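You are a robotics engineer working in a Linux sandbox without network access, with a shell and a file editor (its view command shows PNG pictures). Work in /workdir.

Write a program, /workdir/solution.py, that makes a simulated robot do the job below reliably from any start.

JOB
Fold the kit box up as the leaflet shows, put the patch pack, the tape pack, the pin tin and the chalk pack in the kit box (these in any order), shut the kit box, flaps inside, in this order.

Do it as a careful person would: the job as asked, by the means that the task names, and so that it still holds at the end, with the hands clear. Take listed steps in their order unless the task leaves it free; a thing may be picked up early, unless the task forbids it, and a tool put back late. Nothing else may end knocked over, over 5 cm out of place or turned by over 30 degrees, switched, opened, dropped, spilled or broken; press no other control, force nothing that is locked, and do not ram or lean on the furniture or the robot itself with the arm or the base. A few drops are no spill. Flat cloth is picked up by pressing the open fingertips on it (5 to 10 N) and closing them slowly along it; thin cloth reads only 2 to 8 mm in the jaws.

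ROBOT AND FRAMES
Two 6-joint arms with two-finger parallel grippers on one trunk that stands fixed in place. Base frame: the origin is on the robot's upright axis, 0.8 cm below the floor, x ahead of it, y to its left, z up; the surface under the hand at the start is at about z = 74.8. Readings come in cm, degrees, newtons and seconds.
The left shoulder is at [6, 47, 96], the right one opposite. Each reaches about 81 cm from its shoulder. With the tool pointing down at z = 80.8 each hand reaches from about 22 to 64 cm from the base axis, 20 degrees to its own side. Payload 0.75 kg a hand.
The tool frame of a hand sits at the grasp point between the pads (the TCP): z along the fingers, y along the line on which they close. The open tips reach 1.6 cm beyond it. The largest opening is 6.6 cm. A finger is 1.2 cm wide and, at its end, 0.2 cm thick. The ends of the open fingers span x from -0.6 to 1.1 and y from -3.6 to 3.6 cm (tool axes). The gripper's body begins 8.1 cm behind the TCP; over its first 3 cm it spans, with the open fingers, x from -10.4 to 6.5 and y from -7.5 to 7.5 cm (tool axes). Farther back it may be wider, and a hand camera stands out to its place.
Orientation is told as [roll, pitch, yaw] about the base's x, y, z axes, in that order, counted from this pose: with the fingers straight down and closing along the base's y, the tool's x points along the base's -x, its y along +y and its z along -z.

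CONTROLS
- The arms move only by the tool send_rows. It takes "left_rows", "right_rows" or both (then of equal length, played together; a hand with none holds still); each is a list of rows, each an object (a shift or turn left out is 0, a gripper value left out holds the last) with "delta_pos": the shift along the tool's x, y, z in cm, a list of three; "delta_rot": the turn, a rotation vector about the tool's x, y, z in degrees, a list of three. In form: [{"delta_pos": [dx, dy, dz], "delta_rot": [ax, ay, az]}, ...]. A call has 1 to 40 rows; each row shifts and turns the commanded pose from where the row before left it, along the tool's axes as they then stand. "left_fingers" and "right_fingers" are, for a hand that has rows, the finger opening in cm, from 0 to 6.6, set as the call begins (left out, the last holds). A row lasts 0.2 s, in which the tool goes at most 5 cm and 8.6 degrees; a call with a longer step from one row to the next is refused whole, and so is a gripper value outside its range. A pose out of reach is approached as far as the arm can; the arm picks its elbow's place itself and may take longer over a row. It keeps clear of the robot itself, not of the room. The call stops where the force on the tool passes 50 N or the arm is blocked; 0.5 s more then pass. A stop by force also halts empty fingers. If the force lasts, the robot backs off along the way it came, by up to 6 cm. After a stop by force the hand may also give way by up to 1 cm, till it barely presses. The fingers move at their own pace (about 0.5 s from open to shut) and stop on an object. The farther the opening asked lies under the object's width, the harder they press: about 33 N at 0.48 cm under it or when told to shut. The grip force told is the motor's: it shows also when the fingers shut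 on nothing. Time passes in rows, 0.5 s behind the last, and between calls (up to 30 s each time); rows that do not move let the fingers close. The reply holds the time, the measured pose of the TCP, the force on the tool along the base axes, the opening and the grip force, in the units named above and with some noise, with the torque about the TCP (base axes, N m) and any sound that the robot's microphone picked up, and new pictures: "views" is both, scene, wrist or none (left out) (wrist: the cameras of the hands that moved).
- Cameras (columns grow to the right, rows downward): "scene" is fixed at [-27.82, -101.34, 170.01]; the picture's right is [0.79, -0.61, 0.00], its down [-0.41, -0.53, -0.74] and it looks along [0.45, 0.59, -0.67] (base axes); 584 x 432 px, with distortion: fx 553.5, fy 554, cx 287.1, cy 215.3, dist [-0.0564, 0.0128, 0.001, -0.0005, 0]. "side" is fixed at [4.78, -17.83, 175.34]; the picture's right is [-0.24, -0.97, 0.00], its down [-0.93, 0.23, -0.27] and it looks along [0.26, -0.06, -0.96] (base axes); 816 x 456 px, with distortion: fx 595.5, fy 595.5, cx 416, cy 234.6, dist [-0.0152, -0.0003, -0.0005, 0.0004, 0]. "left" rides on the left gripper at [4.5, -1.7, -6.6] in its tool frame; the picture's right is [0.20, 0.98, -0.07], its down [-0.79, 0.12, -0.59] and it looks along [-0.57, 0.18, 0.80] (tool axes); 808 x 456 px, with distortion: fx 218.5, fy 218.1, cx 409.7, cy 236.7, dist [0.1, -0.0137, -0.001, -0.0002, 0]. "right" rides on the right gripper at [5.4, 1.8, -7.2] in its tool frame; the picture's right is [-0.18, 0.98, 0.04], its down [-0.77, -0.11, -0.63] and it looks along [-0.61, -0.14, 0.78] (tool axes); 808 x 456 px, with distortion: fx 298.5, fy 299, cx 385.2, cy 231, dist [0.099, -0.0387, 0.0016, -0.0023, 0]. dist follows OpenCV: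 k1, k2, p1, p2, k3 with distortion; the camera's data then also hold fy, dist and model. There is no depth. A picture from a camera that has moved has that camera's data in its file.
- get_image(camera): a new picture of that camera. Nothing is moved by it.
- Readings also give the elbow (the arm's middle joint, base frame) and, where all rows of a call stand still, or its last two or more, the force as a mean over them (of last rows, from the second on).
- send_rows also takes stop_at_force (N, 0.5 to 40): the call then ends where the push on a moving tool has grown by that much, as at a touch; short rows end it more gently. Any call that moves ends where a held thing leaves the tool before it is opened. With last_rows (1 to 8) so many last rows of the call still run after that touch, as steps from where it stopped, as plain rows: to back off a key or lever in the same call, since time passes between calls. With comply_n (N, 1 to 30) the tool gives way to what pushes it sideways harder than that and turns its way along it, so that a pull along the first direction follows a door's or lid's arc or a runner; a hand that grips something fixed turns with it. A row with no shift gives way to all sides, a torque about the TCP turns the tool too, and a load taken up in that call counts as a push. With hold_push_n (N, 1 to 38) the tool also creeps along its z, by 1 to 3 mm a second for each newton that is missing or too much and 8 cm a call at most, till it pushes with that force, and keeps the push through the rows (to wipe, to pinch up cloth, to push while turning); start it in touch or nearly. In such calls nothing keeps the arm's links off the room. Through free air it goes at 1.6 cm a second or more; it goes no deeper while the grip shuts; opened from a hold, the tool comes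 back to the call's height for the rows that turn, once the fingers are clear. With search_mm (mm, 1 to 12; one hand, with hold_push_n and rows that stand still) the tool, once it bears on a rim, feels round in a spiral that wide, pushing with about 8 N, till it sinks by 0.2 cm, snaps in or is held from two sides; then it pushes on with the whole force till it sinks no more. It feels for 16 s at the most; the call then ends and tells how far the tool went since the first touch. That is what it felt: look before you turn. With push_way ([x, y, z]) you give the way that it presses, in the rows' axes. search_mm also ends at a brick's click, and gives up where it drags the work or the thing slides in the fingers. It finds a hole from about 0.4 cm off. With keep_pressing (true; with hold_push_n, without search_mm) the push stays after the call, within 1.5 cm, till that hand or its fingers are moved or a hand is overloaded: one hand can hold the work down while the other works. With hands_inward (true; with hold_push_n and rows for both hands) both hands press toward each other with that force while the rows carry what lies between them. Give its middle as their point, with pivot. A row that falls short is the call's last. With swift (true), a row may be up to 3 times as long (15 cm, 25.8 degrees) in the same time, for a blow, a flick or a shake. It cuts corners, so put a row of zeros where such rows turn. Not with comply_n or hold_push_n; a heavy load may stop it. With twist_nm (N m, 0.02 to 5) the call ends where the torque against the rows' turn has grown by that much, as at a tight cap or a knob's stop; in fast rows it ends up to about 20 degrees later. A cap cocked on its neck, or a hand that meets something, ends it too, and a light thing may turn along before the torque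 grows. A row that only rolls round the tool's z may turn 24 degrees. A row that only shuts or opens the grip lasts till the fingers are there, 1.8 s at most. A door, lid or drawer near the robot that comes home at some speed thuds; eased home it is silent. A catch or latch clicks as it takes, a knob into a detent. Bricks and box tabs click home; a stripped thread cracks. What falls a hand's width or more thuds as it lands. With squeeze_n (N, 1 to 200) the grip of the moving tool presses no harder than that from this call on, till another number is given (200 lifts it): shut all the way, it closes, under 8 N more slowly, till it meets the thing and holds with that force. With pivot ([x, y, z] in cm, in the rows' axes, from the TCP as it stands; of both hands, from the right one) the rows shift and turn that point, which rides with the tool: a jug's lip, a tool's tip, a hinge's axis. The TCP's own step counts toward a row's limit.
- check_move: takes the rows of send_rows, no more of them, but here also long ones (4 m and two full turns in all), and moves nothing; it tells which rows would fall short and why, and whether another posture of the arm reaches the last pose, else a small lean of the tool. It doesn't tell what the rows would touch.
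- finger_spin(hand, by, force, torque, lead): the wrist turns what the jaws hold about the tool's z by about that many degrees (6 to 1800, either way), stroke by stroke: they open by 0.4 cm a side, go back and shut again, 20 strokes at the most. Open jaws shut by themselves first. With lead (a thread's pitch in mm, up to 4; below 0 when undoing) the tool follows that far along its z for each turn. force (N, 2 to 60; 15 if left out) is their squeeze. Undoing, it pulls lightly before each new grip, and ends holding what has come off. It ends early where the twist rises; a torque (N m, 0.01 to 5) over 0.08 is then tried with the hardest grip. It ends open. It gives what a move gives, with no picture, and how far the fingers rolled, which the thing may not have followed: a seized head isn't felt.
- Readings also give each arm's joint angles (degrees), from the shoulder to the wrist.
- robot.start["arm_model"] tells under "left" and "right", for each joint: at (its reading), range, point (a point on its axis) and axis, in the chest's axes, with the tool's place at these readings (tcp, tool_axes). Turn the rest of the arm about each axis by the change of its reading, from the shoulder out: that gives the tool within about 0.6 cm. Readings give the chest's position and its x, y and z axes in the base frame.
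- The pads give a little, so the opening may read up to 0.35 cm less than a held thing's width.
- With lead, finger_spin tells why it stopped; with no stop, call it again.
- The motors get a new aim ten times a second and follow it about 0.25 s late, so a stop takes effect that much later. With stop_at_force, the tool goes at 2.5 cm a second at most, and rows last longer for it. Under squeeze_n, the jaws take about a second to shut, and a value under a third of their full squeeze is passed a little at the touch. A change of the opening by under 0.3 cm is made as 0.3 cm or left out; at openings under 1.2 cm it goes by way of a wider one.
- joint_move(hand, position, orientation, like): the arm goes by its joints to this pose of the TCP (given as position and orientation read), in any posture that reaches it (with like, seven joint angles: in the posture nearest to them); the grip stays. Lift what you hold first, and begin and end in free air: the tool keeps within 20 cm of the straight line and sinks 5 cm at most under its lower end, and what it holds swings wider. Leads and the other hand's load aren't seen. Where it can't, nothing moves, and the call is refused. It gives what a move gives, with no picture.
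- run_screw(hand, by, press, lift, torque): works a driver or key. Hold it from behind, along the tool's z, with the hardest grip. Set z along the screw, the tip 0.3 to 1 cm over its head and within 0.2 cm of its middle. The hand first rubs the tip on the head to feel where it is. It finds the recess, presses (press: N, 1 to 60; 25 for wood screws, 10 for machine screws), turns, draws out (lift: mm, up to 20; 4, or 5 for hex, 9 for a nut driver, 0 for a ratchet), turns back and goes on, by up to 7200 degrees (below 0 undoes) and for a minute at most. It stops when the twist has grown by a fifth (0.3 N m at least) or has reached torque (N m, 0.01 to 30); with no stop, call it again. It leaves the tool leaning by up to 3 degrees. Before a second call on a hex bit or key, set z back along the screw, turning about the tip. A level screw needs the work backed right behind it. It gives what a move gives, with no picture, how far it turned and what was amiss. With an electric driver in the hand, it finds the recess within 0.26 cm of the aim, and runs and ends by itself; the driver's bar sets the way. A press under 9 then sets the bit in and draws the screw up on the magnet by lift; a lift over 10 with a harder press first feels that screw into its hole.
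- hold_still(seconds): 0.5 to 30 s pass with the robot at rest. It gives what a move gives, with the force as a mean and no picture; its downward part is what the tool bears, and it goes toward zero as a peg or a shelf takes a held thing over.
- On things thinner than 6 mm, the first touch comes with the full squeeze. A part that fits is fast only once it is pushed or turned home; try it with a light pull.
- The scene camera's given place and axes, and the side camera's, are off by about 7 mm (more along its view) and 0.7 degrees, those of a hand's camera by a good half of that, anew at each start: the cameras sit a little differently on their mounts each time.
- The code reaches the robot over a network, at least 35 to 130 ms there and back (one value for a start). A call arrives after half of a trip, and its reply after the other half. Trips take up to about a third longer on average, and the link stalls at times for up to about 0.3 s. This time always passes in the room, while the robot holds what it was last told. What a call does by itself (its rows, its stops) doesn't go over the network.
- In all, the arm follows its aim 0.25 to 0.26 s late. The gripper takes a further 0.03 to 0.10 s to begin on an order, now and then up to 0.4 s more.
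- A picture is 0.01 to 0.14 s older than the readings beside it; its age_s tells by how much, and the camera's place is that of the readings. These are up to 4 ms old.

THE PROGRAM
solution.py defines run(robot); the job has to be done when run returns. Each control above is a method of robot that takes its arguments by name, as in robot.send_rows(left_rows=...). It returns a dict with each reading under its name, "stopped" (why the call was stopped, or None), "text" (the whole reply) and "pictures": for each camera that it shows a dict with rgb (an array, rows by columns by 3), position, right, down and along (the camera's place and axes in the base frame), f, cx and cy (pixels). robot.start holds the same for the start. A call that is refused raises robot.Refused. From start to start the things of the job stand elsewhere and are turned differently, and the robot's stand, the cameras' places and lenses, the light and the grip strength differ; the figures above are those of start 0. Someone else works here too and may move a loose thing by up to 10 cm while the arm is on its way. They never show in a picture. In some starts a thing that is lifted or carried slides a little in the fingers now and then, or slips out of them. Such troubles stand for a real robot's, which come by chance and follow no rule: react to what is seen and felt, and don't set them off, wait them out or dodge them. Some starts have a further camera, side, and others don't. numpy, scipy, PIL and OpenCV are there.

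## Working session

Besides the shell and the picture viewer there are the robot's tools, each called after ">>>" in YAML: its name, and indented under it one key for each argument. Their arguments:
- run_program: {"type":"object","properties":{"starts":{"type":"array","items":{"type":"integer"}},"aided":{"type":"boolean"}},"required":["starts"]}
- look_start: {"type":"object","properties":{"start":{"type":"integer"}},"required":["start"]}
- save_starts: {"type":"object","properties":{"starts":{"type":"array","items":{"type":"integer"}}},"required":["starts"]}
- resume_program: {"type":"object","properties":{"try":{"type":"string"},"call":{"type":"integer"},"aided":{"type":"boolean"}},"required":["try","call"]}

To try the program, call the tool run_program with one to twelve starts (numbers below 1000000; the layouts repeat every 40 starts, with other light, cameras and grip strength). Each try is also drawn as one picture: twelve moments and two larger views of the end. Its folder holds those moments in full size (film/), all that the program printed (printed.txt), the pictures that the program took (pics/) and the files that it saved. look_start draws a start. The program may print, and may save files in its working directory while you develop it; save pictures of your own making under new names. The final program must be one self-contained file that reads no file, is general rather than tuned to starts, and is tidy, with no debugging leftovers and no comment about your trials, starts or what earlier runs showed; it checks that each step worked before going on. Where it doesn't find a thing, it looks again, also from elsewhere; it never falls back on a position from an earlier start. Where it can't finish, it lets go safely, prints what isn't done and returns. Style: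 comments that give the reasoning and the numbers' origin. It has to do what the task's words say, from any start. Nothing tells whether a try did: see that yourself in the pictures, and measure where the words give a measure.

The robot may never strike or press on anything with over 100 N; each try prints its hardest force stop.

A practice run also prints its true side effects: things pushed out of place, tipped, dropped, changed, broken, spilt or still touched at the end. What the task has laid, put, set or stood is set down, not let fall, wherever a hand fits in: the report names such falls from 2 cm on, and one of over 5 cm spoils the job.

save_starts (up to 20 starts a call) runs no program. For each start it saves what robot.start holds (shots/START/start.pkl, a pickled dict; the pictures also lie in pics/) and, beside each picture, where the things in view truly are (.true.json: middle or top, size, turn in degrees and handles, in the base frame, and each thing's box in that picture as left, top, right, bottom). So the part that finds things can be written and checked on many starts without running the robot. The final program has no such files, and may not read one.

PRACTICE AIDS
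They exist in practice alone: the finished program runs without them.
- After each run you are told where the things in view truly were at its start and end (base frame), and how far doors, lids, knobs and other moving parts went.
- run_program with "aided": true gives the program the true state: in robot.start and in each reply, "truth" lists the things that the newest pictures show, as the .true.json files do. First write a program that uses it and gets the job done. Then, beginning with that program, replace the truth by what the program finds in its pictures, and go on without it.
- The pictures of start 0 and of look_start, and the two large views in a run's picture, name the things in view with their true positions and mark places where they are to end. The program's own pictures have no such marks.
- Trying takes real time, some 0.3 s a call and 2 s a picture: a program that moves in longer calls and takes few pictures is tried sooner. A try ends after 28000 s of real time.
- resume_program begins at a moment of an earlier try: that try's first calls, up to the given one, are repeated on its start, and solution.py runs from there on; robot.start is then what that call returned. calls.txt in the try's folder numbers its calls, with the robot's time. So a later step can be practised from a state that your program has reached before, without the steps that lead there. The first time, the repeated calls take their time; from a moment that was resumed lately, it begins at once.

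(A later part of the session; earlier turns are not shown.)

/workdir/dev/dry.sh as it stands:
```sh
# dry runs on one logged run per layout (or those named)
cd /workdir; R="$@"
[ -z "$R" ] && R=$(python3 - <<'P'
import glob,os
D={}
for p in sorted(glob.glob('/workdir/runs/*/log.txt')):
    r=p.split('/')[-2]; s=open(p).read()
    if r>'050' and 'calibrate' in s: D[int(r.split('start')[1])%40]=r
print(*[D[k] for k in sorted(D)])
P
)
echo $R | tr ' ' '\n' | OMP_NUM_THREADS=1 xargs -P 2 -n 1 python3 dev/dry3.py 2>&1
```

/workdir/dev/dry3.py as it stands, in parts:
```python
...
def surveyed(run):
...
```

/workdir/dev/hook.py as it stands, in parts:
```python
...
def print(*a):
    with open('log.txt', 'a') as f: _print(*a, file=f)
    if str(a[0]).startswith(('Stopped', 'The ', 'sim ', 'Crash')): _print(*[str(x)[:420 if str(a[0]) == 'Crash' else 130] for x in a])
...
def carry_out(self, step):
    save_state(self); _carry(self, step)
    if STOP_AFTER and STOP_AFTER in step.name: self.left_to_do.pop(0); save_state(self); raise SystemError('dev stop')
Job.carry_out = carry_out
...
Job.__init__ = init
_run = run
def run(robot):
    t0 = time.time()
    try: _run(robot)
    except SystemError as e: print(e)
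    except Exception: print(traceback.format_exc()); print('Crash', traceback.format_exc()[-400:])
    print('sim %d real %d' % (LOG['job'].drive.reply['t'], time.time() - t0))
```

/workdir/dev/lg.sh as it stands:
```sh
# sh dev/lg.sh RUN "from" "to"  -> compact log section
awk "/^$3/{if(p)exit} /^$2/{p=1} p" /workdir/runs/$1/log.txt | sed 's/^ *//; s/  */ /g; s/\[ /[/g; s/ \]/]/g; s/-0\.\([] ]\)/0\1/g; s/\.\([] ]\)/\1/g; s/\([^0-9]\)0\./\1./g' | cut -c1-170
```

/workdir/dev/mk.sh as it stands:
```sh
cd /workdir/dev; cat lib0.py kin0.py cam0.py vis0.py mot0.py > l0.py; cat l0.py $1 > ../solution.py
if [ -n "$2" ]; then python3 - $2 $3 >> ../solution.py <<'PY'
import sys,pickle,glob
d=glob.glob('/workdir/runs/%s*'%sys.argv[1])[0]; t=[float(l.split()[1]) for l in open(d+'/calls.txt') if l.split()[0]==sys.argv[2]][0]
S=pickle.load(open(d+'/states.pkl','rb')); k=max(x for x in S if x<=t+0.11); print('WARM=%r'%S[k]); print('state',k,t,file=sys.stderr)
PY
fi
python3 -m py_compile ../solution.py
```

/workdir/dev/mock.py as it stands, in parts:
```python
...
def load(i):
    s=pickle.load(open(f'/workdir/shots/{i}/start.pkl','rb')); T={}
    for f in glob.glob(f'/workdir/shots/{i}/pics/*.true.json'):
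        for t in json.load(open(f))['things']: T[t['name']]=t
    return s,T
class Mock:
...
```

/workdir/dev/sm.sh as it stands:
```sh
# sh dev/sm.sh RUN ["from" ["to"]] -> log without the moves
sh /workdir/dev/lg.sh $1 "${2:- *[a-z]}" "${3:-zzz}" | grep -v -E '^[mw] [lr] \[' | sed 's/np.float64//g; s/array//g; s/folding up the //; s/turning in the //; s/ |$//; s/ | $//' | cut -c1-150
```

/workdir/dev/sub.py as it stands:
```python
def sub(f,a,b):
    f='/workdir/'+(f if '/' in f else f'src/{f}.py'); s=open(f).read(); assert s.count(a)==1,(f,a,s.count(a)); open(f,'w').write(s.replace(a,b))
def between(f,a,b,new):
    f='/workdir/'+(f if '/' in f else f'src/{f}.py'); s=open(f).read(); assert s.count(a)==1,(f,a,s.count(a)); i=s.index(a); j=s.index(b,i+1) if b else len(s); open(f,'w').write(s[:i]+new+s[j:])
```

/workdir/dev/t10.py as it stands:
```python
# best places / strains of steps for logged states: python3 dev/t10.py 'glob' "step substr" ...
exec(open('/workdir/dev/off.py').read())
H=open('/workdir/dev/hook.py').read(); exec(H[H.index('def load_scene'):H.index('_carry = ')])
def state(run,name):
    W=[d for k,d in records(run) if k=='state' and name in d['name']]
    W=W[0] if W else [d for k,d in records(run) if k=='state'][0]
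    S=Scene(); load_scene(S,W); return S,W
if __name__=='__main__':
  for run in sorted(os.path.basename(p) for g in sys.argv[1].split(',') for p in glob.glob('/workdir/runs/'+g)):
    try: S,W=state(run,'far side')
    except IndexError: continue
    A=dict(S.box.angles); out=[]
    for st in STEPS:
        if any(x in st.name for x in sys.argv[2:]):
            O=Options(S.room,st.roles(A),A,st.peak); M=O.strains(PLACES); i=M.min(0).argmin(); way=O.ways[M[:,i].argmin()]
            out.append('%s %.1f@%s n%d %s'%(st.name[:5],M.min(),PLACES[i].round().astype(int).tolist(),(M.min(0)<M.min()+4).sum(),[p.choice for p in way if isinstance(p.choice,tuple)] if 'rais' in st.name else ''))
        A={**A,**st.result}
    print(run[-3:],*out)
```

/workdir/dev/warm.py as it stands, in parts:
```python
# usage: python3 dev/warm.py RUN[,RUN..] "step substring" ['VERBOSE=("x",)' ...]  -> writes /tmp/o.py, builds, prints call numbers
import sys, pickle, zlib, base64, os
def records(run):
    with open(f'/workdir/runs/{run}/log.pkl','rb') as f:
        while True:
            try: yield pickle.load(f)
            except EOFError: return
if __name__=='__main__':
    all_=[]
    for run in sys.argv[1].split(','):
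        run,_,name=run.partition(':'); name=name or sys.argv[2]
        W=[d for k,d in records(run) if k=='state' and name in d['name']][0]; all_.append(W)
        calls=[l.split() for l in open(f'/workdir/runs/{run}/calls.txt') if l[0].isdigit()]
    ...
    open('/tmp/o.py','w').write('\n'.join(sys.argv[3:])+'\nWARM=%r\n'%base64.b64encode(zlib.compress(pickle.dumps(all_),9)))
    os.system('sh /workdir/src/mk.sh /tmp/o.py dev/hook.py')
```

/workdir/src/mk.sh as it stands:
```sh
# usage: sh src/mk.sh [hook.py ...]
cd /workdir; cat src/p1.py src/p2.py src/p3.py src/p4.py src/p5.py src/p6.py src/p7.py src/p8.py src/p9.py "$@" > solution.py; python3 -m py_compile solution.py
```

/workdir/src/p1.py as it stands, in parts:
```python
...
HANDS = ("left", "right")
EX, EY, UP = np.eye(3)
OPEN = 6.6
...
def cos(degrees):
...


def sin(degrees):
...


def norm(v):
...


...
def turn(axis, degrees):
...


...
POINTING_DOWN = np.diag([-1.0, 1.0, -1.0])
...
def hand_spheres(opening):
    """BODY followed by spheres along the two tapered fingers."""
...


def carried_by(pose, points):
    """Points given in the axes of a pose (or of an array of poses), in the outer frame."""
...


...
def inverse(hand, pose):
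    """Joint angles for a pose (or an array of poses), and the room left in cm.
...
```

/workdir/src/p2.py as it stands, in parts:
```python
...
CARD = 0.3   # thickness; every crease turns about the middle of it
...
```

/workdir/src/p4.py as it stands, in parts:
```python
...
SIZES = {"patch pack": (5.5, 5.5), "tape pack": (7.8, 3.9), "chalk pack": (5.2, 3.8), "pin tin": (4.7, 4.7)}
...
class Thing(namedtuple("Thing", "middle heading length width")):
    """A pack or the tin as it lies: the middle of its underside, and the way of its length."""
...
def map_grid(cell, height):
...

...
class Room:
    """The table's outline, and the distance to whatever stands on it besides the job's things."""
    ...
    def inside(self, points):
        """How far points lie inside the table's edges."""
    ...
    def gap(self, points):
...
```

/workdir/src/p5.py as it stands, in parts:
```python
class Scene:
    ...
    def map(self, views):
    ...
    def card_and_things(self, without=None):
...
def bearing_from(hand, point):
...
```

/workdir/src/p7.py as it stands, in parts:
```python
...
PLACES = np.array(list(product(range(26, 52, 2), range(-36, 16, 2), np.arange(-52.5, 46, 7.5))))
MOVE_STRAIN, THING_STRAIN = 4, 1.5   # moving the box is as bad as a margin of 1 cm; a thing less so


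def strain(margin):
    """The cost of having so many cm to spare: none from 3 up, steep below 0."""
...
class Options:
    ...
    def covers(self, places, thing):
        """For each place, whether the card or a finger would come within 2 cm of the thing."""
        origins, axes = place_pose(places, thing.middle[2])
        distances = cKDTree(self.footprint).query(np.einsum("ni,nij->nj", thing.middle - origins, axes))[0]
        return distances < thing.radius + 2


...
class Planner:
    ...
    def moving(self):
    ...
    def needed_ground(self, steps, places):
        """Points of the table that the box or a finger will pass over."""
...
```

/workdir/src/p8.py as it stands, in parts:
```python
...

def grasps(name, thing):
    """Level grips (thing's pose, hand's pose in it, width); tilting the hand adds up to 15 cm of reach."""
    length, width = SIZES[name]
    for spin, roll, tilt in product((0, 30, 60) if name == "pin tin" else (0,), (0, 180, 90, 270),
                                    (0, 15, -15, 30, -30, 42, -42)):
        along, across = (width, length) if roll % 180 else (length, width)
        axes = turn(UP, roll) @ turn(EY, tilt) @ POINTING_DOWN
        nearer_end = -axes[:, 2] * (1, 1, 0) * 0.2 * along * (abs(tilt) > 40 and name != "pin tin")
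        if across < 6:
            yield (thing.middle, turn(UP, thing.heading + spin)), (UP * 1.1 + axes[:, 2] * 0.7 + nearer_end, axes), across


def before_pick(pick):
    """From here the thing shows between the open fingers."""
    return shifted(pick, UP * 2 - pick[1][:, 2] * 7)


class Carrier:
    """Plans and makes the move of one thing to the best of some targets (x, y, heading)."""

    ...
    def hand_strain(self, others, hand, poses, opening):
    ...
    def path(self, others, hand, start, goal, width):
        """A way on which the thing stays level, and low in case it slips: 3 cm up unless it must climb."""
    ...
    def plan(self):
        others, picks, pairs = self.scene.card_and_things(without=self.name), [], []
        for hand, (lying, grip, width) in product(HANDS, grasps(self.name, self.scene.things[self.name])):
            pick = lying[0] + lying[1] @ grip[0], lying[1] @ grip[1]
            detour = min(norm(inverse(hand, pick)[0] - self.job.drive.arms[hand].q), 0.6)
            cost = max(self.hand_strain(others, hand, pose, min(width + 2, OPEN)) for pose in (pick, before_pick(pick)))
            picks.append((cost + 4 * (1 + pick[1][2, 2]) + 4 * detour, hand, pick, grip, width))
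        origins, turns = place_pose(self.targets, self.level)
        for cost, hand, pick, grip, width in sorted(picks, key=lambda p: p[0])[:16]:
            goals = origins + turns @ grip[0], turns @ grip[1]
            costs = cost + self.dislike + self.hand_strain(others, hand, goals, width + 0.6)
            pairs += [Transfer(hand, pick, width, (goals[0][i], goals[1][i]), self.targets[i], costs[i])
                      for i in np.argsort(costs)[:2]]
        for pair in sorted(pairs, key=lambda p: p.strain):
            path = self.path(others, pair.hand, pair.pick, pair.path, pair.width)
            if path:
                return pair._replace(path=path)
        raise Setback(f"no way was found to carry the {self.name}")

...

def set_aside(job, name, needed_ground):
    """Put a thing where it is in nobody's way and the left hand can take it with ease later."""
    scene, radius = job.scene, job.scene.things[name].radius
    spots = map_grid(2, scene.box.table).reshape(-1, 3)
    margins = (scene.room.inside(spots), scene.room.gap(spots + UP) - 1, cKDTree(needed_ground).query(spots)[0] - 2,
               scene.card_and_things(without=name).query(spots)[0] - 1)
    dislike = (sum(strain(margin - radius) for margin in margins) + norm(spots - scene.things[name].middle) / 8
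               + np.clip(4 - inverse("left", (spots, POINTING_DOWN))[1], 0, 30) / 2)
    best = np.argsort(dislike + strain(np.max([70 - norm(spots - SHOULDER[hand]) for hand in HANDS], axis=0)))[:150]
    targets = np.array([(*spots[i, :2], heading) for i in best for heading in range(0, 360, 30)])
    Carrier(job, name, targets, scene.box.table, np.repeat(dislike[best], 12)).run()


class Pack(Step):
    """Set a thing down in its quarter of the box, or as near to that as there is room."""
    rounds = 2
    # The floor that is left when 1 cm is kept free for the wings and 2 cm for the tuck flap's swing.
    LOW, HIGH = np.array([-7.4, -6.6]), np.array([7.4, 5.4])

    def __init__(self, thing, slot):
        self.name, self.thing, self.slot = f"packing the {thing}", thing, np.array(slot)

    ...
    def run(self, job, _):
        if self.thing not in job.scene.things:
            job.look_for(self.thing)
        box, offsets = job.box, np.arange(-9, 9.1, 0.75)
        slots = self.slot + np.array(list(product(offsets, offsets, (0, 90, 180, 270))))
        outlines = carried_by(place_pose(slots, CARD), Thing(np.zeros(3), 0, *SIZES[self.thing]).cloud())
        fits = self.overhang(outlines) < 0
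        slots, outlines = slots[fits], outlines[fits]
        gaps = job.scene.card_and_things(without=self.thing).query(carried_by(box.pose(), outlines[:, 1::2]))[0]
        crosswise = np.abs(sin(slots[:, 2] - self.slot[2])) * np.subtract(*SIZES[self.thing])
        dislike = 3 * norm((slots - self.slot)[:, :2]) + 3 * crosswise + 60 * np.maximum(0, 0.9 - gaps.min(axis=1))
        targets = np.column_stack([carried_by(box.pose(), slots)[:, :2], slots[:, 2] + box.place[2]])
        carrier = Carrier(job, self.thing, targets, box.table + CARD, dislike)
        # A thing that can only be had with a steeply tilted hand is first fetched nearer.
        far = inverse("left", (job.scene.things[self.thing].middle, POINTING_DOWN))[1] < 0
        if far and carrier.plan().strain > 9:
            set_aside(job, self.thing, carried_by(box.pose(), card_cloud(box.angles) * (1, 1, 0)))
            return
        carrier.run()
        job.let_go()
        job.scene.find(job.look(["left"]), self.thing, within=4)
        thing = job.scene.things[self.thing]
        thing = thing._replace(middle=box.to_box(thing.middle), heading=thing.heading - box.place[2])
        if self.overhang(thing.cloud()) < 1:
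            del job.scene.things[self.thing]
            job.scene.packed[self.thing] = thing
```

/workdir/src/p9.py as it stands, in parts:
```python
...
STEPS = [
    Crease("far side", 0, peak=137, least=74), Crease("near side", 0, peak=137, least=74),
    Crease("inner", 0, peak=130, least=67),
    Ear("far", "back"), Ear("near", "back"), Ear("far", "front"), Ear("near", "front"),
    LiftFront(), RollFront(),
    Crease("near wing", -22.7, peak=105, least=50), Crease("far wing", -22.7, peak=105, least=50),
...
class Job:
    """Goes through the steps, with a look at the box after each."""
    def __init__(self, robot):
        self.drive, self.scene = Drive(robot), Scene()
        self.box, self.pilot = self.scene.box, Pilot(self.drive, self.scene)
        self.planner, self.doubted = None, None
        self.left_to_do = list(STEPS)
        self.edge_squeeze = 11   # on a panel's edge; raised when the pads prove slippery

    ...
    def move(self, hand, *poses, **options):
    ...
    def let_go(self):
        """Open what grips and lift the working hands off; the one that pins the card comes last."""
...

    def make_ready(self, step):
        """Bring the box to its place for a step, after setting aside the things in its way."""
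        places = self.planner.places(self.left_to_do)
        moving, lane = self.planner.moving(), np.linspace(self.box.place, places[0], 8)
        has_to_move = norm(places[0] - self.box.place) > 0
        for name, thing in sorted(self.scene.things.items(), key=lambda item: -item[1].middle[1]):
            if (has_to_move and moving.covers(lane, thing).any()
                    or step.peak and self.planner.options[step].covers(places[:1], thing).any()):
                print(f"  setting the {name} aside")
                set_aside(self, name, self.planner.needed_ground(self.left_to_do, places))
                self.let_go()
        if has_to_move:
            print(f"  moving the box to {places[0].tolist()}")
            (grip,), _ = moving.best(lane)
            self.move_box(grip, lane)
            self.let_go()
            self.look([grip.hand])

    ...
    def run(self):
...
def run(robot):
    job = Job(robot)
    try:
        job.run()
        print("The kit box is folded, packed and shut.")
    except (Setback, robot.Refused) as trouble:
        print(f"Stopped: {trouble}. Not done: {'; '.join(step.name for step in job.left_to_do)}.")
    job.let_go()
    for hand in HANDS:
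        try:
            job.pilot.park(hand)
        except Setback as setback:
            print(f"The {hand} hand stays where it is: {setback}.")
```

```bash
cd /workdir && python3 - <<'E'
import sys; sys.path.insert(0,'dev')
from sub import *
between('p8','def set_aside(','class Pack(',
'''def reach_down(hand, points):
    return inverse(hand, (points, POINTING_DOWN))[1]


def set_aside(job, name, ground_now, ground_later):
    """Put a thing off the ground that is needed, where the left hand can take it from straight above.

    Ground that is needed later will do as a stage, at the price of another move.
    """
    scene, thing = job.scene, job.scene.things[name]
    spots = map_grid(2, scene.box.table).reshape(-1, 3)
    gaps = scene.room.inside(spots), scene.room.gap(spots + UP), scene.card_and_things(without=name).query(spots)[0]
    now, later = (strain(2 * (cKDTree(ground).query(spots)[0] - thing.radius - BERTH))
                  for ground in (ground_now, ground_later))
    dislike = (sum(strain(1.5 * (gap - thing.radius)) for gap in gaps) + now + np.minimum(later, 8)
               + strain(reach_down("left", spots) + 1) + norm(spots - thing.middle) / 10)
    best = np.unique([np.argsort(dislike + strain(reach_down(hand, spots) + 4))[:90] for hand in HANDS])
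    targets = np.array([(*spots[i, :2], heading) for i in best for heading in range(0, 360, 30)])
    Carrier(job, name, targets, scene.box.table, np.repeat(dislike[best], 12)).run()


''')
between('p8','        carrier = Carrier(job, self.thing','        job.let_go()','''        Carrier(job, self.thing, targets, box.table + CARD, dislike).run()
''')
sub('p7','''MOVE_STRAIN, THING_STRAIN = 4, 1.5   # moving the box is as bad as a margin of 1 cm; a thing less so
''','''MOVE_STRAIN, THING_STRAIN = 4, 1.5   # moving the box is as bad as a margin of 1 cm; a thing less so
BERTH = 2                            # kept between the things and the card or a finger at work
''')
sub('p7','would come within 2 cm of the thing','would come too near the thing')
sub('p7','thing.radius + 2','thing.radius + BERTH')
between('p9','    def make_ready(self, step):','        if has_to_move:\n            print(f"  moving',
'''    def clear_ground(self, step, places, lane):
        """Set aside what is in a step's way. Far things are fetched early, while no lid stands before them."""
        now, later = (self.planner.needed_ground(steps, places) for steps in ([step], self.left_to_do))
        for name, thing in sorted(self.scene.things.items(), key=lambda item: -item[1].middle[1]):
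            in_the_way = (np.ptp(lane, axis=0).any() and self.planner.moving().covers(lane, thing).any()
                          or step.peak and self.planner.options[step].covers(places[:1], thing).any())
            if in_the_way or reach_down("left", thing.middle) < -1.5 and self.fetched.count(name) < 3:
                print(f"  setting the {name} aside")
                self.fetched.append(name)
                try:
                    set_aside(self, name, now, later)
                except Setback as setback:
                    if in_the_way:
                        raise
                    print(f"  {setback}")
                self.let_go()

    def make_ready(self, step):
        """Bring the box to its place for a step."""
        places = self.planner.places(self.left_to_do)
        lane = np.linspace(self.box.place, places[0], 8)
        self.clear_ground(step, places, lane)
''')
sub('p9','''        if has_to_move:
            print(f"  moving''','''        if np.ptp(lane, axis=0).any():
            print(f"  moving''')
sub('p9','moving.best(lane)','self.planner.moving().best(lane)')
sub('p9','''        self.left_to_do = list(STEPS)
''','''        self.left_to_do, self.fetched = list(STEPS), []
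''')
sub('dev/dry3.py',">1.2]",">1.8]")
sub('dev/dry3.py',"s[:700]","s[:420]")
E
time sh dev/dry.sh
```

```text
122 t1377 cpu18 <fasi>pa:L4>36,21 ch:R11>42,3 <nesi>M(40,-30,-7) <baea>ta:L7>36,31 ch:L4>52,13 M(40,-6,15) <fawi>M(36,-6,-15) <tapa>L3 <piti>M(34,2,-7) L2 <papa>L1 <chpa>L1 <wiin>M(38,-2,-37) <thli>
80 t1481 cpu19 <fasi>ta:L9>36,31 pa:R12>44,3 <thin>pi:L5>40,49 pa:L7>44,57 ch:L9>42,35 M(32,-12,15) <frea>M(36,-12,-7) <frwa>M(36,0,7) <fawi>M(36,-6,-15) <tapa>L2 <piti>M(34,2,-15) L2 <papa>L2 <chpa>L2 <wiin>M(34,-6,-30) <thli>
123 t1352 cpu18 <nesi>pi:L6>56,19 <fasi>M(40,-22,-7) <baea>pa:L3>32,23 ch:L3>34,33 M(40,0,7) <fawi>M(36,-6,-15) <tapa>L2 <piti>M(36,4,-15) L2 <papa>L2 <chpa>L2 <wiin>M(38,0,-37) <thli>
124 t1385 cpu18 <fasi>pi:L2>46,19 ta:L3>34,25 <nesi>M(42,-24,-15) <baea>pa:L4>34,35 M(40,-2,7) <fawi>M(40,2,-7) <thli>M(38,2,15) <tapa>L2 <piti>L2 <papa>L3 <chpa>L3 <wiin>M(38,-4,-30) <thli>
125 t1318 cpu17 <fasi>ch:L2>30,21 <thin>M(38,-10,30) <frea>pa:L2>54,21 M(44,0,-7) <thli>M(44,-2,7) <tapa>L2 <piti>M(34,2,-30) L2 <papa>L1 <chpa>L1 <thli>
126 t1568 cpu20 <nesi>pa:L9>40,23 ta:R16>36,5 <thin>M(42,-30,-15) <baea>pi:L4>44,37 ta:L11>42,13 ch:L7>46,47 M(36,-10,22) <frea>ta:L28>48,55 M(40,0,15) <newi>M(44,-2,-15) <thli>M(40,2,15) <tapa>L2 <piti>L2 <papa>L2 <chpa>L2 <wiin>M(36,-6,-30) <thli>
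127 t1295 cpu16 <nesi>M(44,-20,-7) <thin>pi:L3>28,27 M(38,-10,30) <frea>M(46,2,-7) <thtu>M(38,2,15) <tapa>L2 <piti>L2 <papa>L2 <chpa>L1 <wiin>M(38,-4,-30) <thli>
48 t1353 cpu18 <fasi>ch:L2>52,15 ta:R13>46,7 <nesi>M(40,-22,-7) <baea>pi:L2>40,19 ta:L3>32,25 M(38,-4,7) <fawi>M(36,-6,-15) <tapa>L2 <piti>M(36,4,-37) L2 <papa>L2 <chpa>L1 <thli>
129 t1357 cpu18 <fasi>ta:L46>30,27 <baea>ch:L2>30,17 pa:L8>52,13 M(38,-6,7) <fawi>M(38,-4,-15) <thli>M(38,2,15) <tapa>L2 <piti>L2 <papa>L1 <chpa>L1 <wiin>M(38,-2,-37) <thli>
130 t1321 cpu18 <fasi>ta:L4>32,31 <nesi>M(40,-20,0) <baea>pi:L3>30,23 M(40,-2,7) <frea>ch:L1>54,17 <fawi>M(36,-6,-15) <tapa>L2 <piti>M(34,2,-30) L2 <papa>L1 <chpa>L1 <thli>
91 t1394 cpu18 <nesi>ta:L9>36,27 <fasi>M(42,-24,-15) <baea>pa:L5>42,35 ch:L8>38,59 M(38,-6,15) <fawi>M(38,-4,-15) <thli>M(38,2,15) <tapa>L2 <piti>L2 <papa>L3 <chpa>L2 <wiin>M(38,-4,-30) <thli>
57 t1316 cpu18 <fasi>ta:L2>54,23 pi:L4>38,33 M(40,-20,-7) <baea>ch:L2>44,27 M(38,4,0) <thli>M(40,0,15) <tapa>L1 <piti>L2 <papa>M(34,2,-30) L2 <chpa>L1 <thli>
105 t1073 cpu26 <nesi>ta:no way was found to carry the tape pack <fasi>pi:L3>48,21 ta:no way was found to carry the tape pack M(36,-16,0) <thin>ta:no way was found to carry the tape pack <baea>pa:L3>56,17 M(38,0,0) <fawi>M(36,-6,-15) <tapa>no way was found to carry the tape pack no way was found to carry the tape pack no way was found to carry the tape pack no way was found to carry the tape pack no way was found to carry the tape p
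70 t1378 cpu19 <fasi>pa:L3>32,21 <nesi>M(40,-20,0) <baea>ta:L2>52,19 pi:L3>42,21 M(38,-2,0) <frea>ch:L4>60,27 <fawi>M(36,-6,-15) <tapa>L1 <piti>M(34,2,-30) L2 <papa>L2 <chpa>L2 <thli>
113 t1334 cpu18 <nesi>M(40,-24,-7) <baea>pa:L3>32,27 pi:L4>38,33 ta:L15>32,39 M(40,2,-7) <thli>M(30,-2,0) <tapa>L2 <piti>L2 <papa>L3 <chpa>L2 <wiin>M(38,-2,-37) <thli>
real	2m34.343s
user	4m43.730s
sys	0m4.620s
```

```bash
cd /workdir && cat > /tmp/x.py <<'E'
exec(open('/workdir/dev/dry3.py').read().split("if __name__=='__main__':\n    for run")[0])
def picks(run,name):
    S=surveyed(run); job=Job(Mock(0)); job.scene.box.__dict__.update(S['box']); job.scene.things={n:Thing(*t) for n,t in S['things'].items()}; job.scene.room=Room.__new__(Room); job.scene.room.__dict__.update(S['room'])
    C=Carrier(job,name,None,0,0); others=job.scene.card_and_things(without=name); out=[]; print(job.scene.things[name])
    for hand,(lying,grip,width) in product(HANDS,grasps(name,job.scene.things[name])):
        pick=lying[0]+lying[1]@grip[0],lying[1]@grip[1]; sp=hand_spheres(min(width+2,OPEN)); r=[]
        for p in (pick,before_pick(pick)):
            c=carried_by(p,sp); q,room=inverse(hand,p); r.append((room,(others.query(c)[0]-sp[:,3]).min(),(job.scene.room.gap(c)-sp[:,3]).min()))
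        out.append((max(C.hand_strain(others,hand,p,min(width+2,OPEN)) for p in (pick,before_pick(pick))),hand,pick[1][:,2],np.min(r,0),np.degrees(inverse(hand,pick)[0]).round()))
    for o in sorted(out,key=lambda o:o[0])[:4]: print('%.0f'%o[0],*o[1:])
picks('050_start105','tape pack'); picks('053_start129','tape pack')
E
OMP_NUM_THREADS=1 python3 /tmp/x.py; sed -n '/self.low, self.high = /,$p' src/p4.py; grep -n "SIZES = " -A2 src/*.py
```

```text
Thing(middle=array([56.32,  5.5 , 75.2 ]), heading=78.31062316894531, length=np.float64(7.792258834838867), width=np.float64(3.7806676387786866))
45 left [-0.14 -0.66 -0.74] [-1.47  2.01  0.67] [-27.  74.  29. -43.  70.  88.]
101 left [-0.05 -0.25 -0.97] [-2.9   3.18  2.68] [ -35.   78.   11.  -14.   85. -113.]
101 left [-0.05 -0.25 -0.97] [-2.9   3.18  7.73] [-35.  78.  11. -14.  85.  67.]
108 left [-0.1  -0.49 -0.87] [-3.06  2.7   3.85] [-31.  80.  11. -29.  79.  74.]
Thing(middle=array([58.29, 16.41, 73.33]), heading=92.38595271110535, length=np.float64(8.167999839782714), width=np.float64(4.121510124206543))
42 left [ 0.01 -0.26 -0.97] [ 1.25  7.17 -2.35] [ -26.   63.   46.  -15.   65. -113.]
42 left [ 0.01 -0.26 -0.97] [ 1.25  7.17 -2.35] [-26.  63.  46. -15.  65.  67.]
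49 left [ 0.02 -0.5  -0.87] [ 2.14  7.42 -2.57] [-21.  59.  57. -34.  55.  84.]
65 left [ 0.02 -0.5  -0.87] [ 2.14  7.42 -2.98] [-21.  59.  57. -34.  55. -96.]
        self.low, self.high = np.percentile(along, [0.2, 99.8], axis=0)

        blocked = (share < 0.35) & ~taken & (self.inside(ground) > 2.5) & (ground[..., 0] > 20)
        behind_things = ndimage.binary_dilation(taken, iterations=2)   # mat that they merely hide
        labels, count = ndimage.label(blocked & (~behind_things | ndimage.binary_opening(blocked, np.ones((3, 3)))))
        behind_box = box.to_world((np.zeros(3), np.eye(3)))[0] + self.axes[:, 0] * 30
        leaflet = np.bincount(labels[(labels > 0) & (norm(ground - behind_box) < 20)], minlength=1).argmax()
        solid = np.zeros(share.shape + (45,), bool)
        for number in range(1, count + 1):
            spot = labels == number
            if number == leaflet:   # 27 cm tall, leaning back by 36 degrees
                for z in range(28):
                    solid[..., z] |= ndimage.shift(spot, self.axes[:2, 0] * 0.7 * z, order=0)
            else:                   # its height is not seen: take it for as tall as it is broad
                solid[spot, :min(round(1.2 * np.sqrt(spot.sum())), 13)] = True
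        self.distance = np.float32(ndimage.distance_transform_edt(~solid) - ndimage.distance_transform_edt(solid))

    def inside(self, points):
        """How far points lie inside the table's edges."""
        along = points @ self.axes
        return np.minimum(along - self.low, self.high - along).min(axis=-1)

    def gap(self, points):
        cells = np.moveaxis(points - np.append(MAP_LOW, self.table), -1, 0)
        standing = ndimage.map_coordinates(self.distance, cells, order=1, mode="nearest") - 0.5
        return np.minimum(standing, platform_gap(points))


src/p4.py:171:SIZES = {"patch pack": (5.5, 5.5), "tape pack": (7.8, 3.9), "chalk pack": (5.2, 3.8), "pin tin": (4.7, 4.7)}
src/p4.py-172-TIN_LABEL = 0.72   # diameter of the label over that of the tin
src/p4.py-173-MAP_LOW, MAP_HIGH = np.array([0, -85]), np.array([90, 65])
```

```bash
cd /workdir && cat > /tmp/x.py <<'E'
exec(open('/workdir/dev/off.py').read()); exec(open('/workdir/dev/mock.py').read().split("if __name__")[0])
s,T=load(0); print([j['range'] for j in s['arm_model']['right']['joints']] if 'joints' in s['arm_model']['right'] else s['arm_model']['right'].keys()); print({n:T[n]['size'] for n in SIZES})
P=[]
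for i in range(40):
    s,T=load(i); z=T['kit box']['centre'][2]-0.15
    P+=[(i,n,np.array([*T[n]['centre'][:2],z]),T[n]['yaw']+90*(T[n]['size'][0]<T[n]['size'][1])) for n in SIZES if n in T]
def best(name,p,heading,tilts,leans,ends,spins):
    L,W=SIZES[name]; R=[]
    for roll,tilt,lean,spin in product((0,180,90,270),tilts,leans,spins):
        along,across=(W,L) if roll%180 else (L,W)
        if across>6: continue
        ax=turn(UP,heading+roll+spin)@turn(EX,lean)@turn(EY,tilt)@POINTING_DOWN
        for e in ends: R.append((p+UP*1.1+ax[:,2]*0.7+turn(UP,heading+roll)@EX*e*along,ax))
    pts,ax=map(np.array,zip(*R)); return max(inverse(h,(pts,ax))[1].max() for h in HANDS)
t0=(0,15,-15,30,-30,42,-42)
for label,a in dict(base=(t0,[0],[0],[0]),ends=(t0,[0],[-.2,.2],[0]),lean8=(t0,[0,8,-8],[-.2,.2],[0]),lean14=(t0,[0,14,-14],[-.2,.2],[0]),spin=(t0,[0],[-.2,.2],[-12,12])).items():
    own=[(i,n[:2],round(float(best(n,p,h,*a)),1)) for i,n,p,h in P if max(inverse(k,(p,POINTING_DOWN))[1] for k in HANDS)<0]
    far=[p for i,n,p,h in P if max(inverse(k,(p,POINTING_DOWN))[1] for k in HANDS)<0]
    r=np.array([best('tape pack',p,h,*a) for p in far for h in range(0,180,15)])
    print(label,[o for o in own if o[2]<0.3],'any tape: %.1f%% %.1f%%'%(100*(r<-0.3).sum()/12/len(P),100*(r<-0.8).sum()/12/len(P)))
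E
OMP_NUM_THREADS=1 python3 /tmp/x.py
```

```text
dict_keys(['at', 'range', 'point', 'axis', 'slides', 'tcp', 'tool_axes'])
{'patch pack': [5.7, 5.7, 2.0], 'tape pack': [7.5, 3.7, 1.8], 'chalk pack': [5.3, 3.9, 1.8], 'pin tin': [5.0, 5.0, 2.1]}
base [(3, 'pi', -0.0), (25, 'ta', -0.6)] any tape: 3.7% 3.2%
ends [(25, 'ta', -0.2)] any tape: 2.9% 2.4%
lean8 [] any tape: 1.4% 1.2%
lean14 [] any tape: 0.8% 0.7%
spin [] any tape: 1.6% 1.3%
```

```bash
cd /workdir && python3 - <<'E'
import sys,pickle; sys.path.insert(0,'dev')
print(pickle.load(open('shots/0/start.pkl','rb'))['arm_model']['right']['range'])
from sub import *
between('p8','def grasps(name, thing):','def before_pick',
'''def grasps(name, thing):
    """Grips (hand, its pose in the thing's axes, those axes, width, dislike).

    Tilting the hand along the pads adds up to 15 cm of reach. If that is not enough
    it leans a further 12 degrees away from its shoulder, which the pads can take up.
    """
    length, width = SIZES[name]
    for hand, spin, roll in product(HANDS, (0, 30, 60) if name == "pin tin" else (0,), (0, 180, 90, 270)):
        along, across = (width, length) if roll % 180 else (length, width)
        bearing = bearing_from(hand, thing.middle) - thing.heading - spin
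        for tilt, lean in product((0, 15, -15, 30, -30, 42, -42), (0, 12)) if across < 6 else ():
            level = turn(UP, roll) @ turn(EY, tilt) @ POINTING_DOWN
            nearer_end = -level[:, 2] * (1, 1, 0) * 0.2 * along * (abs(tilt) > 40 and name != "pin tin")
            grip = (UP * (1.1 + 0.03 * lean) + level[:, 2] * 0.7 + nearer_end,
                    turn([sin(bearing), -cos(bearing), 0], lean) @ level)
            yield hand, grip, turn(UP, thing.heading + spin), across, 4 * (1 - cos(tilt)) + lean


''')
sub('p8','''        for hand, (lying, grip, width) in product(HANDS, grasps(self.name, self.scene.things[self.name])):
            pick = lying[0] + lying[1] @ grip[0], lying[1] @ grip[1]
''','''        thing = self.scene.things[self.name]
        for hand, grip, lying, width, dislike in grasps(self.name, thing):
            pick = thing.middle + lying @ grip[0], lying @ grip[1]
''')
sub('p8','picks.append((cost + 4 * (1 + pick[1][2, 2]) + 4 * detour','picks.append((cost + dislike + 4 * detour')
E
sh dev/dry.sh 050_start105 050_start48
```

```text
[[-175.0, 175.0], [-104.0, 70.0], [0.0, 0.0], [2.0, 178.0], [-175.0, 175.0], [-105.0, 126.0], [-175.0, 175.0]]
105 t1339 cpu22 <nesi>ta:L18>56,17 <fasi>pi:L3>46,23 M(36,-16,0) <baea>pa:L4>42,35 M(38,0,0) <fawi>M(36,-6,-15) <tapa>L2 <piti>M(34,2,-30) L2 <papa>L2 <chpa>L1 <thli>
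48 t1353 cpu23 <fasi>ch:L2>52,15 ta:R13>46,7 <nesi>M(40,-22,-7) <baea>pi:L2>40,19 ta:L3>32,25 M(38,-4,7) <fawi>M(36,-6,-15) <tapa>L2 <piti>M(36,4,-37) L2 <papa>L2 <chpa>L1 <thli>
```

```bash
cd /workdir && python3 - <<'E'
import sys; sys.path.insert(0,'dev')
from sub import *
sub('p9','''    except (Setback, robot.Refused) as trouble:
''','''    except Exception as trouble:   # whatever it is, the hands have to let go
''')
sub('dev/hook.py',"raise SystemError('dev stop')","raise GeneratorExit('dev stop')")
sub('dev/hook.py',"except SystemError as e","except GeneratorExit as e")
sub('dev/hook.py',"_run = run\n","""_job_run = Job.run
def job_run(self):
    try: _job_run(self)
    except Setback: raise
    except Exception: print(traceback.format_exc()); print('Crash', traceback.format_exc()[-400:]); raise
Job.run = job_run
_run = run
""")
E
python3 dev/warm.py 053_start130 "raising" 'VERBOSE=("bringing","shutting")' 'FINE=("shutting",)'
```

```text
053_start130 call 1226 t 1699.4 raising the back wall and the lid
```

>>> resume_program:
  try: "053_start130"
  call: 1226
  aided: true

```text
start 130: the program ran to its end; ended at 2284 s after 417 calls; force stops 0; side effects: none; picture: runs/059_start130/film.png
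truly, at the start (base frame, cm): kit box middle [41.6, -17.6, 74.0], turned 172.0 degrees; patch pack middle [37.7, 22.1, 74.8], turned -26.0 degrees; kit box inside top [41.6, -17.7, 74.1], turned 172.0 degrees; tape pack middle [41.1, 5.8, 74.7], turned -18.0 degrees; pin tin middle [31.1, 10.8, 74.8], turned 168.0 degrees; chalk pack middle [52.2, 15.4, 74.7], turned -151.0 degrees; side wall middle [48.5, 29.4, 79.7], turned -142.0 degrees; side wall middle [53.0, 33.0, 79.7], turned -142.0 degrees; slotted block middle [50.7, 31.2, 75.0], turned -142.0 degrees; kit box right front ear middle [31.8, -5.4, 74.0], turned to -0.0 degrees (shut 90.0, open 0.0); kit box right side middle [30.4, -16.0, 74.0], turned to -0.0 degrees (shut 90.0, open 0.0); kit box front wall middle [43.1, -6.8, 74.0], turned to -0.0 degrees (shut 90.0, open 0.0); kit box wall top middle [43.5, -3.9, 74.0], turned to -0.0 degrees (shut 90.0, open 0.0); reel rod middle [47.2, 47.8, 81.0], turned 87.0 degrees; kit box inner wall middle [43.9, -1.0, 74.0], turned to -0.0 degrees (shut 90.0, open 0.0); kit box right back ear middle [28.9, -26.7, 74.0], turned to 0.0 degrees (shut 90.0, open 0.0)
truly, at the end (base frame, cm): kit box inside top [37.6, -3.1, 74.1], turned 150.0 degrees; rod collar middle [29.3, 48.4, 74.3], turned 135.0 degrees; rod collar middle [34.9, 48.0, 74.3], turned 102.0 degrees; reel rod middle [47.2, 47.8, 81.0], turned 87.0 degrees; side wall middle [48.5, 29.4, 79.7], turned -142.0 degrees; side wall middle [53.0, 33.0, 79.7], turned -142.0 degrees; slotted block middle [50.7, 31.2, 75.0], turned -142.0 degrees; reel rod middle [56.5, 47.3, 81.0], turned 87.0 degrees; rod block middle [51.9, 47.6, 75.3], turned -93.0 degrees; kit box back wall middle [33.6, -10.0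, 76.6], turned to 90.5 degrees (shut 90.0, open 0.0)
truly, parts that move: kit box right front ear turns from 90 (shut) to 0 (open) degrees: -0 at the start, -0 to 89.9 on the way, 89.9 at the end; kit box right side turns from 90 (shut) to 0 (open) degrees: -0 at the start, -0 to 89.7 on the way, 89.7 at the end; kit box front wall turns from 90 (shut) to 0 (open) degrees: -0 at the start, -0 to 89.7 on the way, 89.6 at the end; kit box wall top turns from 90 (shut) to 0 (open) degrees: -0 at the start, -0 to 78.4 on the way, 76.7 at the end; kit box inner wall turns from 90 (shut) to 0 (open) degrees: -0 at the start, -0 to 102.3 on the way, 102.3 at the end; kit box right back ear turns from 90 (shut) to 0 (open) degrees: 0 at the start, 0 to 92.7 on the way, 92.3 at the end; kit box left front ear turns from 90 (shut) to 0 (open) degrees: 89.6 at the start, 89.6 to 89.6 on the way, 89.6 at the end; kit box lid flap turns from 90 (shut) to 0 (open) degrees: 103.1 at the start, 102.6 to 140.2 on the way, 102.8 at the end
The kit box is folded, packed and shut.
sim 2284 real 606
```

```bash
cd /workdir && sh dev/sm.sh 059_start130 | cut -c1-150
```

```text
raising the back wall and the lid
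moving the box to [38.0, 2.0, 15.0]
[1732] look .69 [38.3 2.1 15.1] d[.3 .1 .1] | fr=89 ri=76 in=102 fs=88 ffe=89 fbe=86 ns=88 nbe=92
[1806] look .66 [38.2 2.1 15.4] d[-.1 0 .3] ba=45(45) li=19(21) | tu=103 fbe=91 fw=63 nfe=89 nw=64
packing the tape pack
find ('tape pack',) {'within': 12} True ('ta', ([33.8, 35]), 30, 7.8, 3.9, 'd', ([-.2, 0]))
[1851] look .47 [38.1 2.4 15] d[0 .3 -.4]
find ('tape pack',) {'within': 4} True ('ta', ([34.9, 4.5]), 16, 7.8, 3.9, 'd', ([.1, .3]))
packing the pin tin
find ('pin tin',) {'within': 12} True ('pi', ([29.9, 25.1]), 0, 4.3, 4.3, 'd', ([-.1, .1]))
[1889] look .49 [38.1 2.4 15.1] d[0 0 .1]
find ('pin tin',) {'within': 4} True ('pi', ([42.3, 5.5]), 0, 4.3, 4.3, 'd', ([.3, .2]))
packing the patch pack
find ('patch pack',) {'within': 12} True ('pa', ([38 , 21.9]), 153, 5.7, 5.6, 'd', ([-.1, 0]))
[1929] look .55 [38.1 2.3 15.4] d[0 -.1 .4]
find ('patch pack',) {'within': 4} True ('pa', ([35.9, -1.4]), 106, 5.7, 5.7, 'd', ([-.1, 0]))
packing the chalk pack
find ('chalk pack',) {'within': 12} True ('ch', ([52.5, 15.2]), 30, 5.6, 4.2, 'd', ([0 , -.1]))
[1964] look .60 [38.3 2.3 14.8] d[.1 0 -.6] | ba=41 fbe=85
find ('chalk pack',) {'within': 4} True ('ch', ([42.8, -.8]), 17, 5.7, 4.4, 'd', ([.1, -.2]))
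bringing the lid's wings inside
moving the box to [38.0, -4.0, -30.0]
[1990] look .49 [37.6 -3.9 -29.8] d[-.4 .1 .2]
[2053] look .48 [38.2 -2.9 -30.6] d[.6 1 -.8] ba=86(86) li=56(56) tu=105(103) fw=43(86) nw=88(86)
shutting the lid
[2131] look .53 [38.1 -3 -31.5] d[-.1 -.1 -.9] ba=91(90) li=81(92)
[2189] look .52 [38.1 -3.1 -31.1] d[0 0 .4] ba=90(90) li=81(92)
[2242] look .45 [38.1 -3.1 -31] d[0 -.1 .1] ba=90(90) li=90(92)
[2256] look .45 [38.1 -3.2 -30.8] d[-.1 -.1 .3] ba=90(90) li=86(92)
[2256] look6 .45 [38.1 -3.2 -30.8] d[-.1 -.1 .3] ba=90(90) li=86(92)
[2256] look13 .44 [38.1 -3.2 -30.8] d[-.1 -.1 .3] ba=90(90) li=86(92)
The kit box is folded, packed and shut.
sim 2284 real 606
```

```bash
cd /workdir; sh dev/lg.sh 059_start130 "shutting" "xxxx" | sed -n 1,22p;  ls runs/059_start130/film | tail -4
```

```text
shutting the lid
m r [.1 -2 12] e[.1 0 0] F[1 1 2] w.00/0 t18.9 
m r [.1 -1.3 11.2] e[.1 -.1 0] F[-1 -7 1] w.00/0 t18.7 
m r [.1 -.5 10.5] e[.1 0 .3] F[0 -5 4] w.00/0 t18.9 ba=90
m r [.1 .2 9.4] e[.1 .1 .3] F[-2 -5 4] w.00/0 t19.0 li=64
m l [0 8.4 14.8] e[0 .1 -.1] F[-5 0 1] w3.13/0 t.1 
m l [0 8.3 10.7] e[0 0 -.1] F[1 1 2] w3.13/0 t-.1 
m l [0 7.7 9.5] e[0 0 -.2] F[-1 1 2] w3.13/0 t-.2 
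m l [-.1 6.7 8.8] e[-.1 0 -.3] F[-4 1 2] w3.13/0 t-.2 
m l [.2 7 6.4] e[.2 -.1 .2] F[-3 0 3] w3.13/0 t.3 r [.1 .7 7.8] e[.1 .1 .3] F[0 -5 5] w.00/0 t19.1 li=75
m l [.1 14.2 12.2] e[.1 .1 0] F[0 1 -2] w3.13/0 t-.0 
m r [.1 .7 7.8] e[.1 .1 .3] F[-1 -4 4] w.00/0 t19.1 
m r [.1 .9 7] e[.1 .2 .4] F[-1 -4 6] w.00/0 t19.2 li=80
m r [.1 1 6.1] e[.1 .2 .4] F[0 -3 7] w.00/0 t19.2 li=86
m r [.1 1.1 5.6] e[.1 .2 .6] F[0 -2 9] w.00/0 t19.5 li=89
m r [.1 1.1 5.5] e[.1 .2 .5] F[1 -1 9] w.00/0 t19.5 
w r [.1 1 5.3] e[.1 .2 .3] F[1 0 6] w.00/0 t19.4 
m l [.1 14.2 12.2] e[.1 .1 0] F[1 -1 -2] w3.13/0 t-.0 
m l [.1 14.2 12.6] e[.1 .1 -.1] F[0 0 -3] w3.13/0 t-.1 
m l [.1 14.2 13.2] e[.1 .1 0] F[0 0 -2] w3.13/0 t-.1 
m l [.1 14.2 13.9] e[.1 .1 .2] F[3 1 -2] w3.13/0 t.3 
m l [0 14.2 14.2] e[0 .1 0] F[0 0 -3] w3.13/0 t-.0 
08_2215s.png
09_2230s.png
10_2232s.png
11_2284s.png
```

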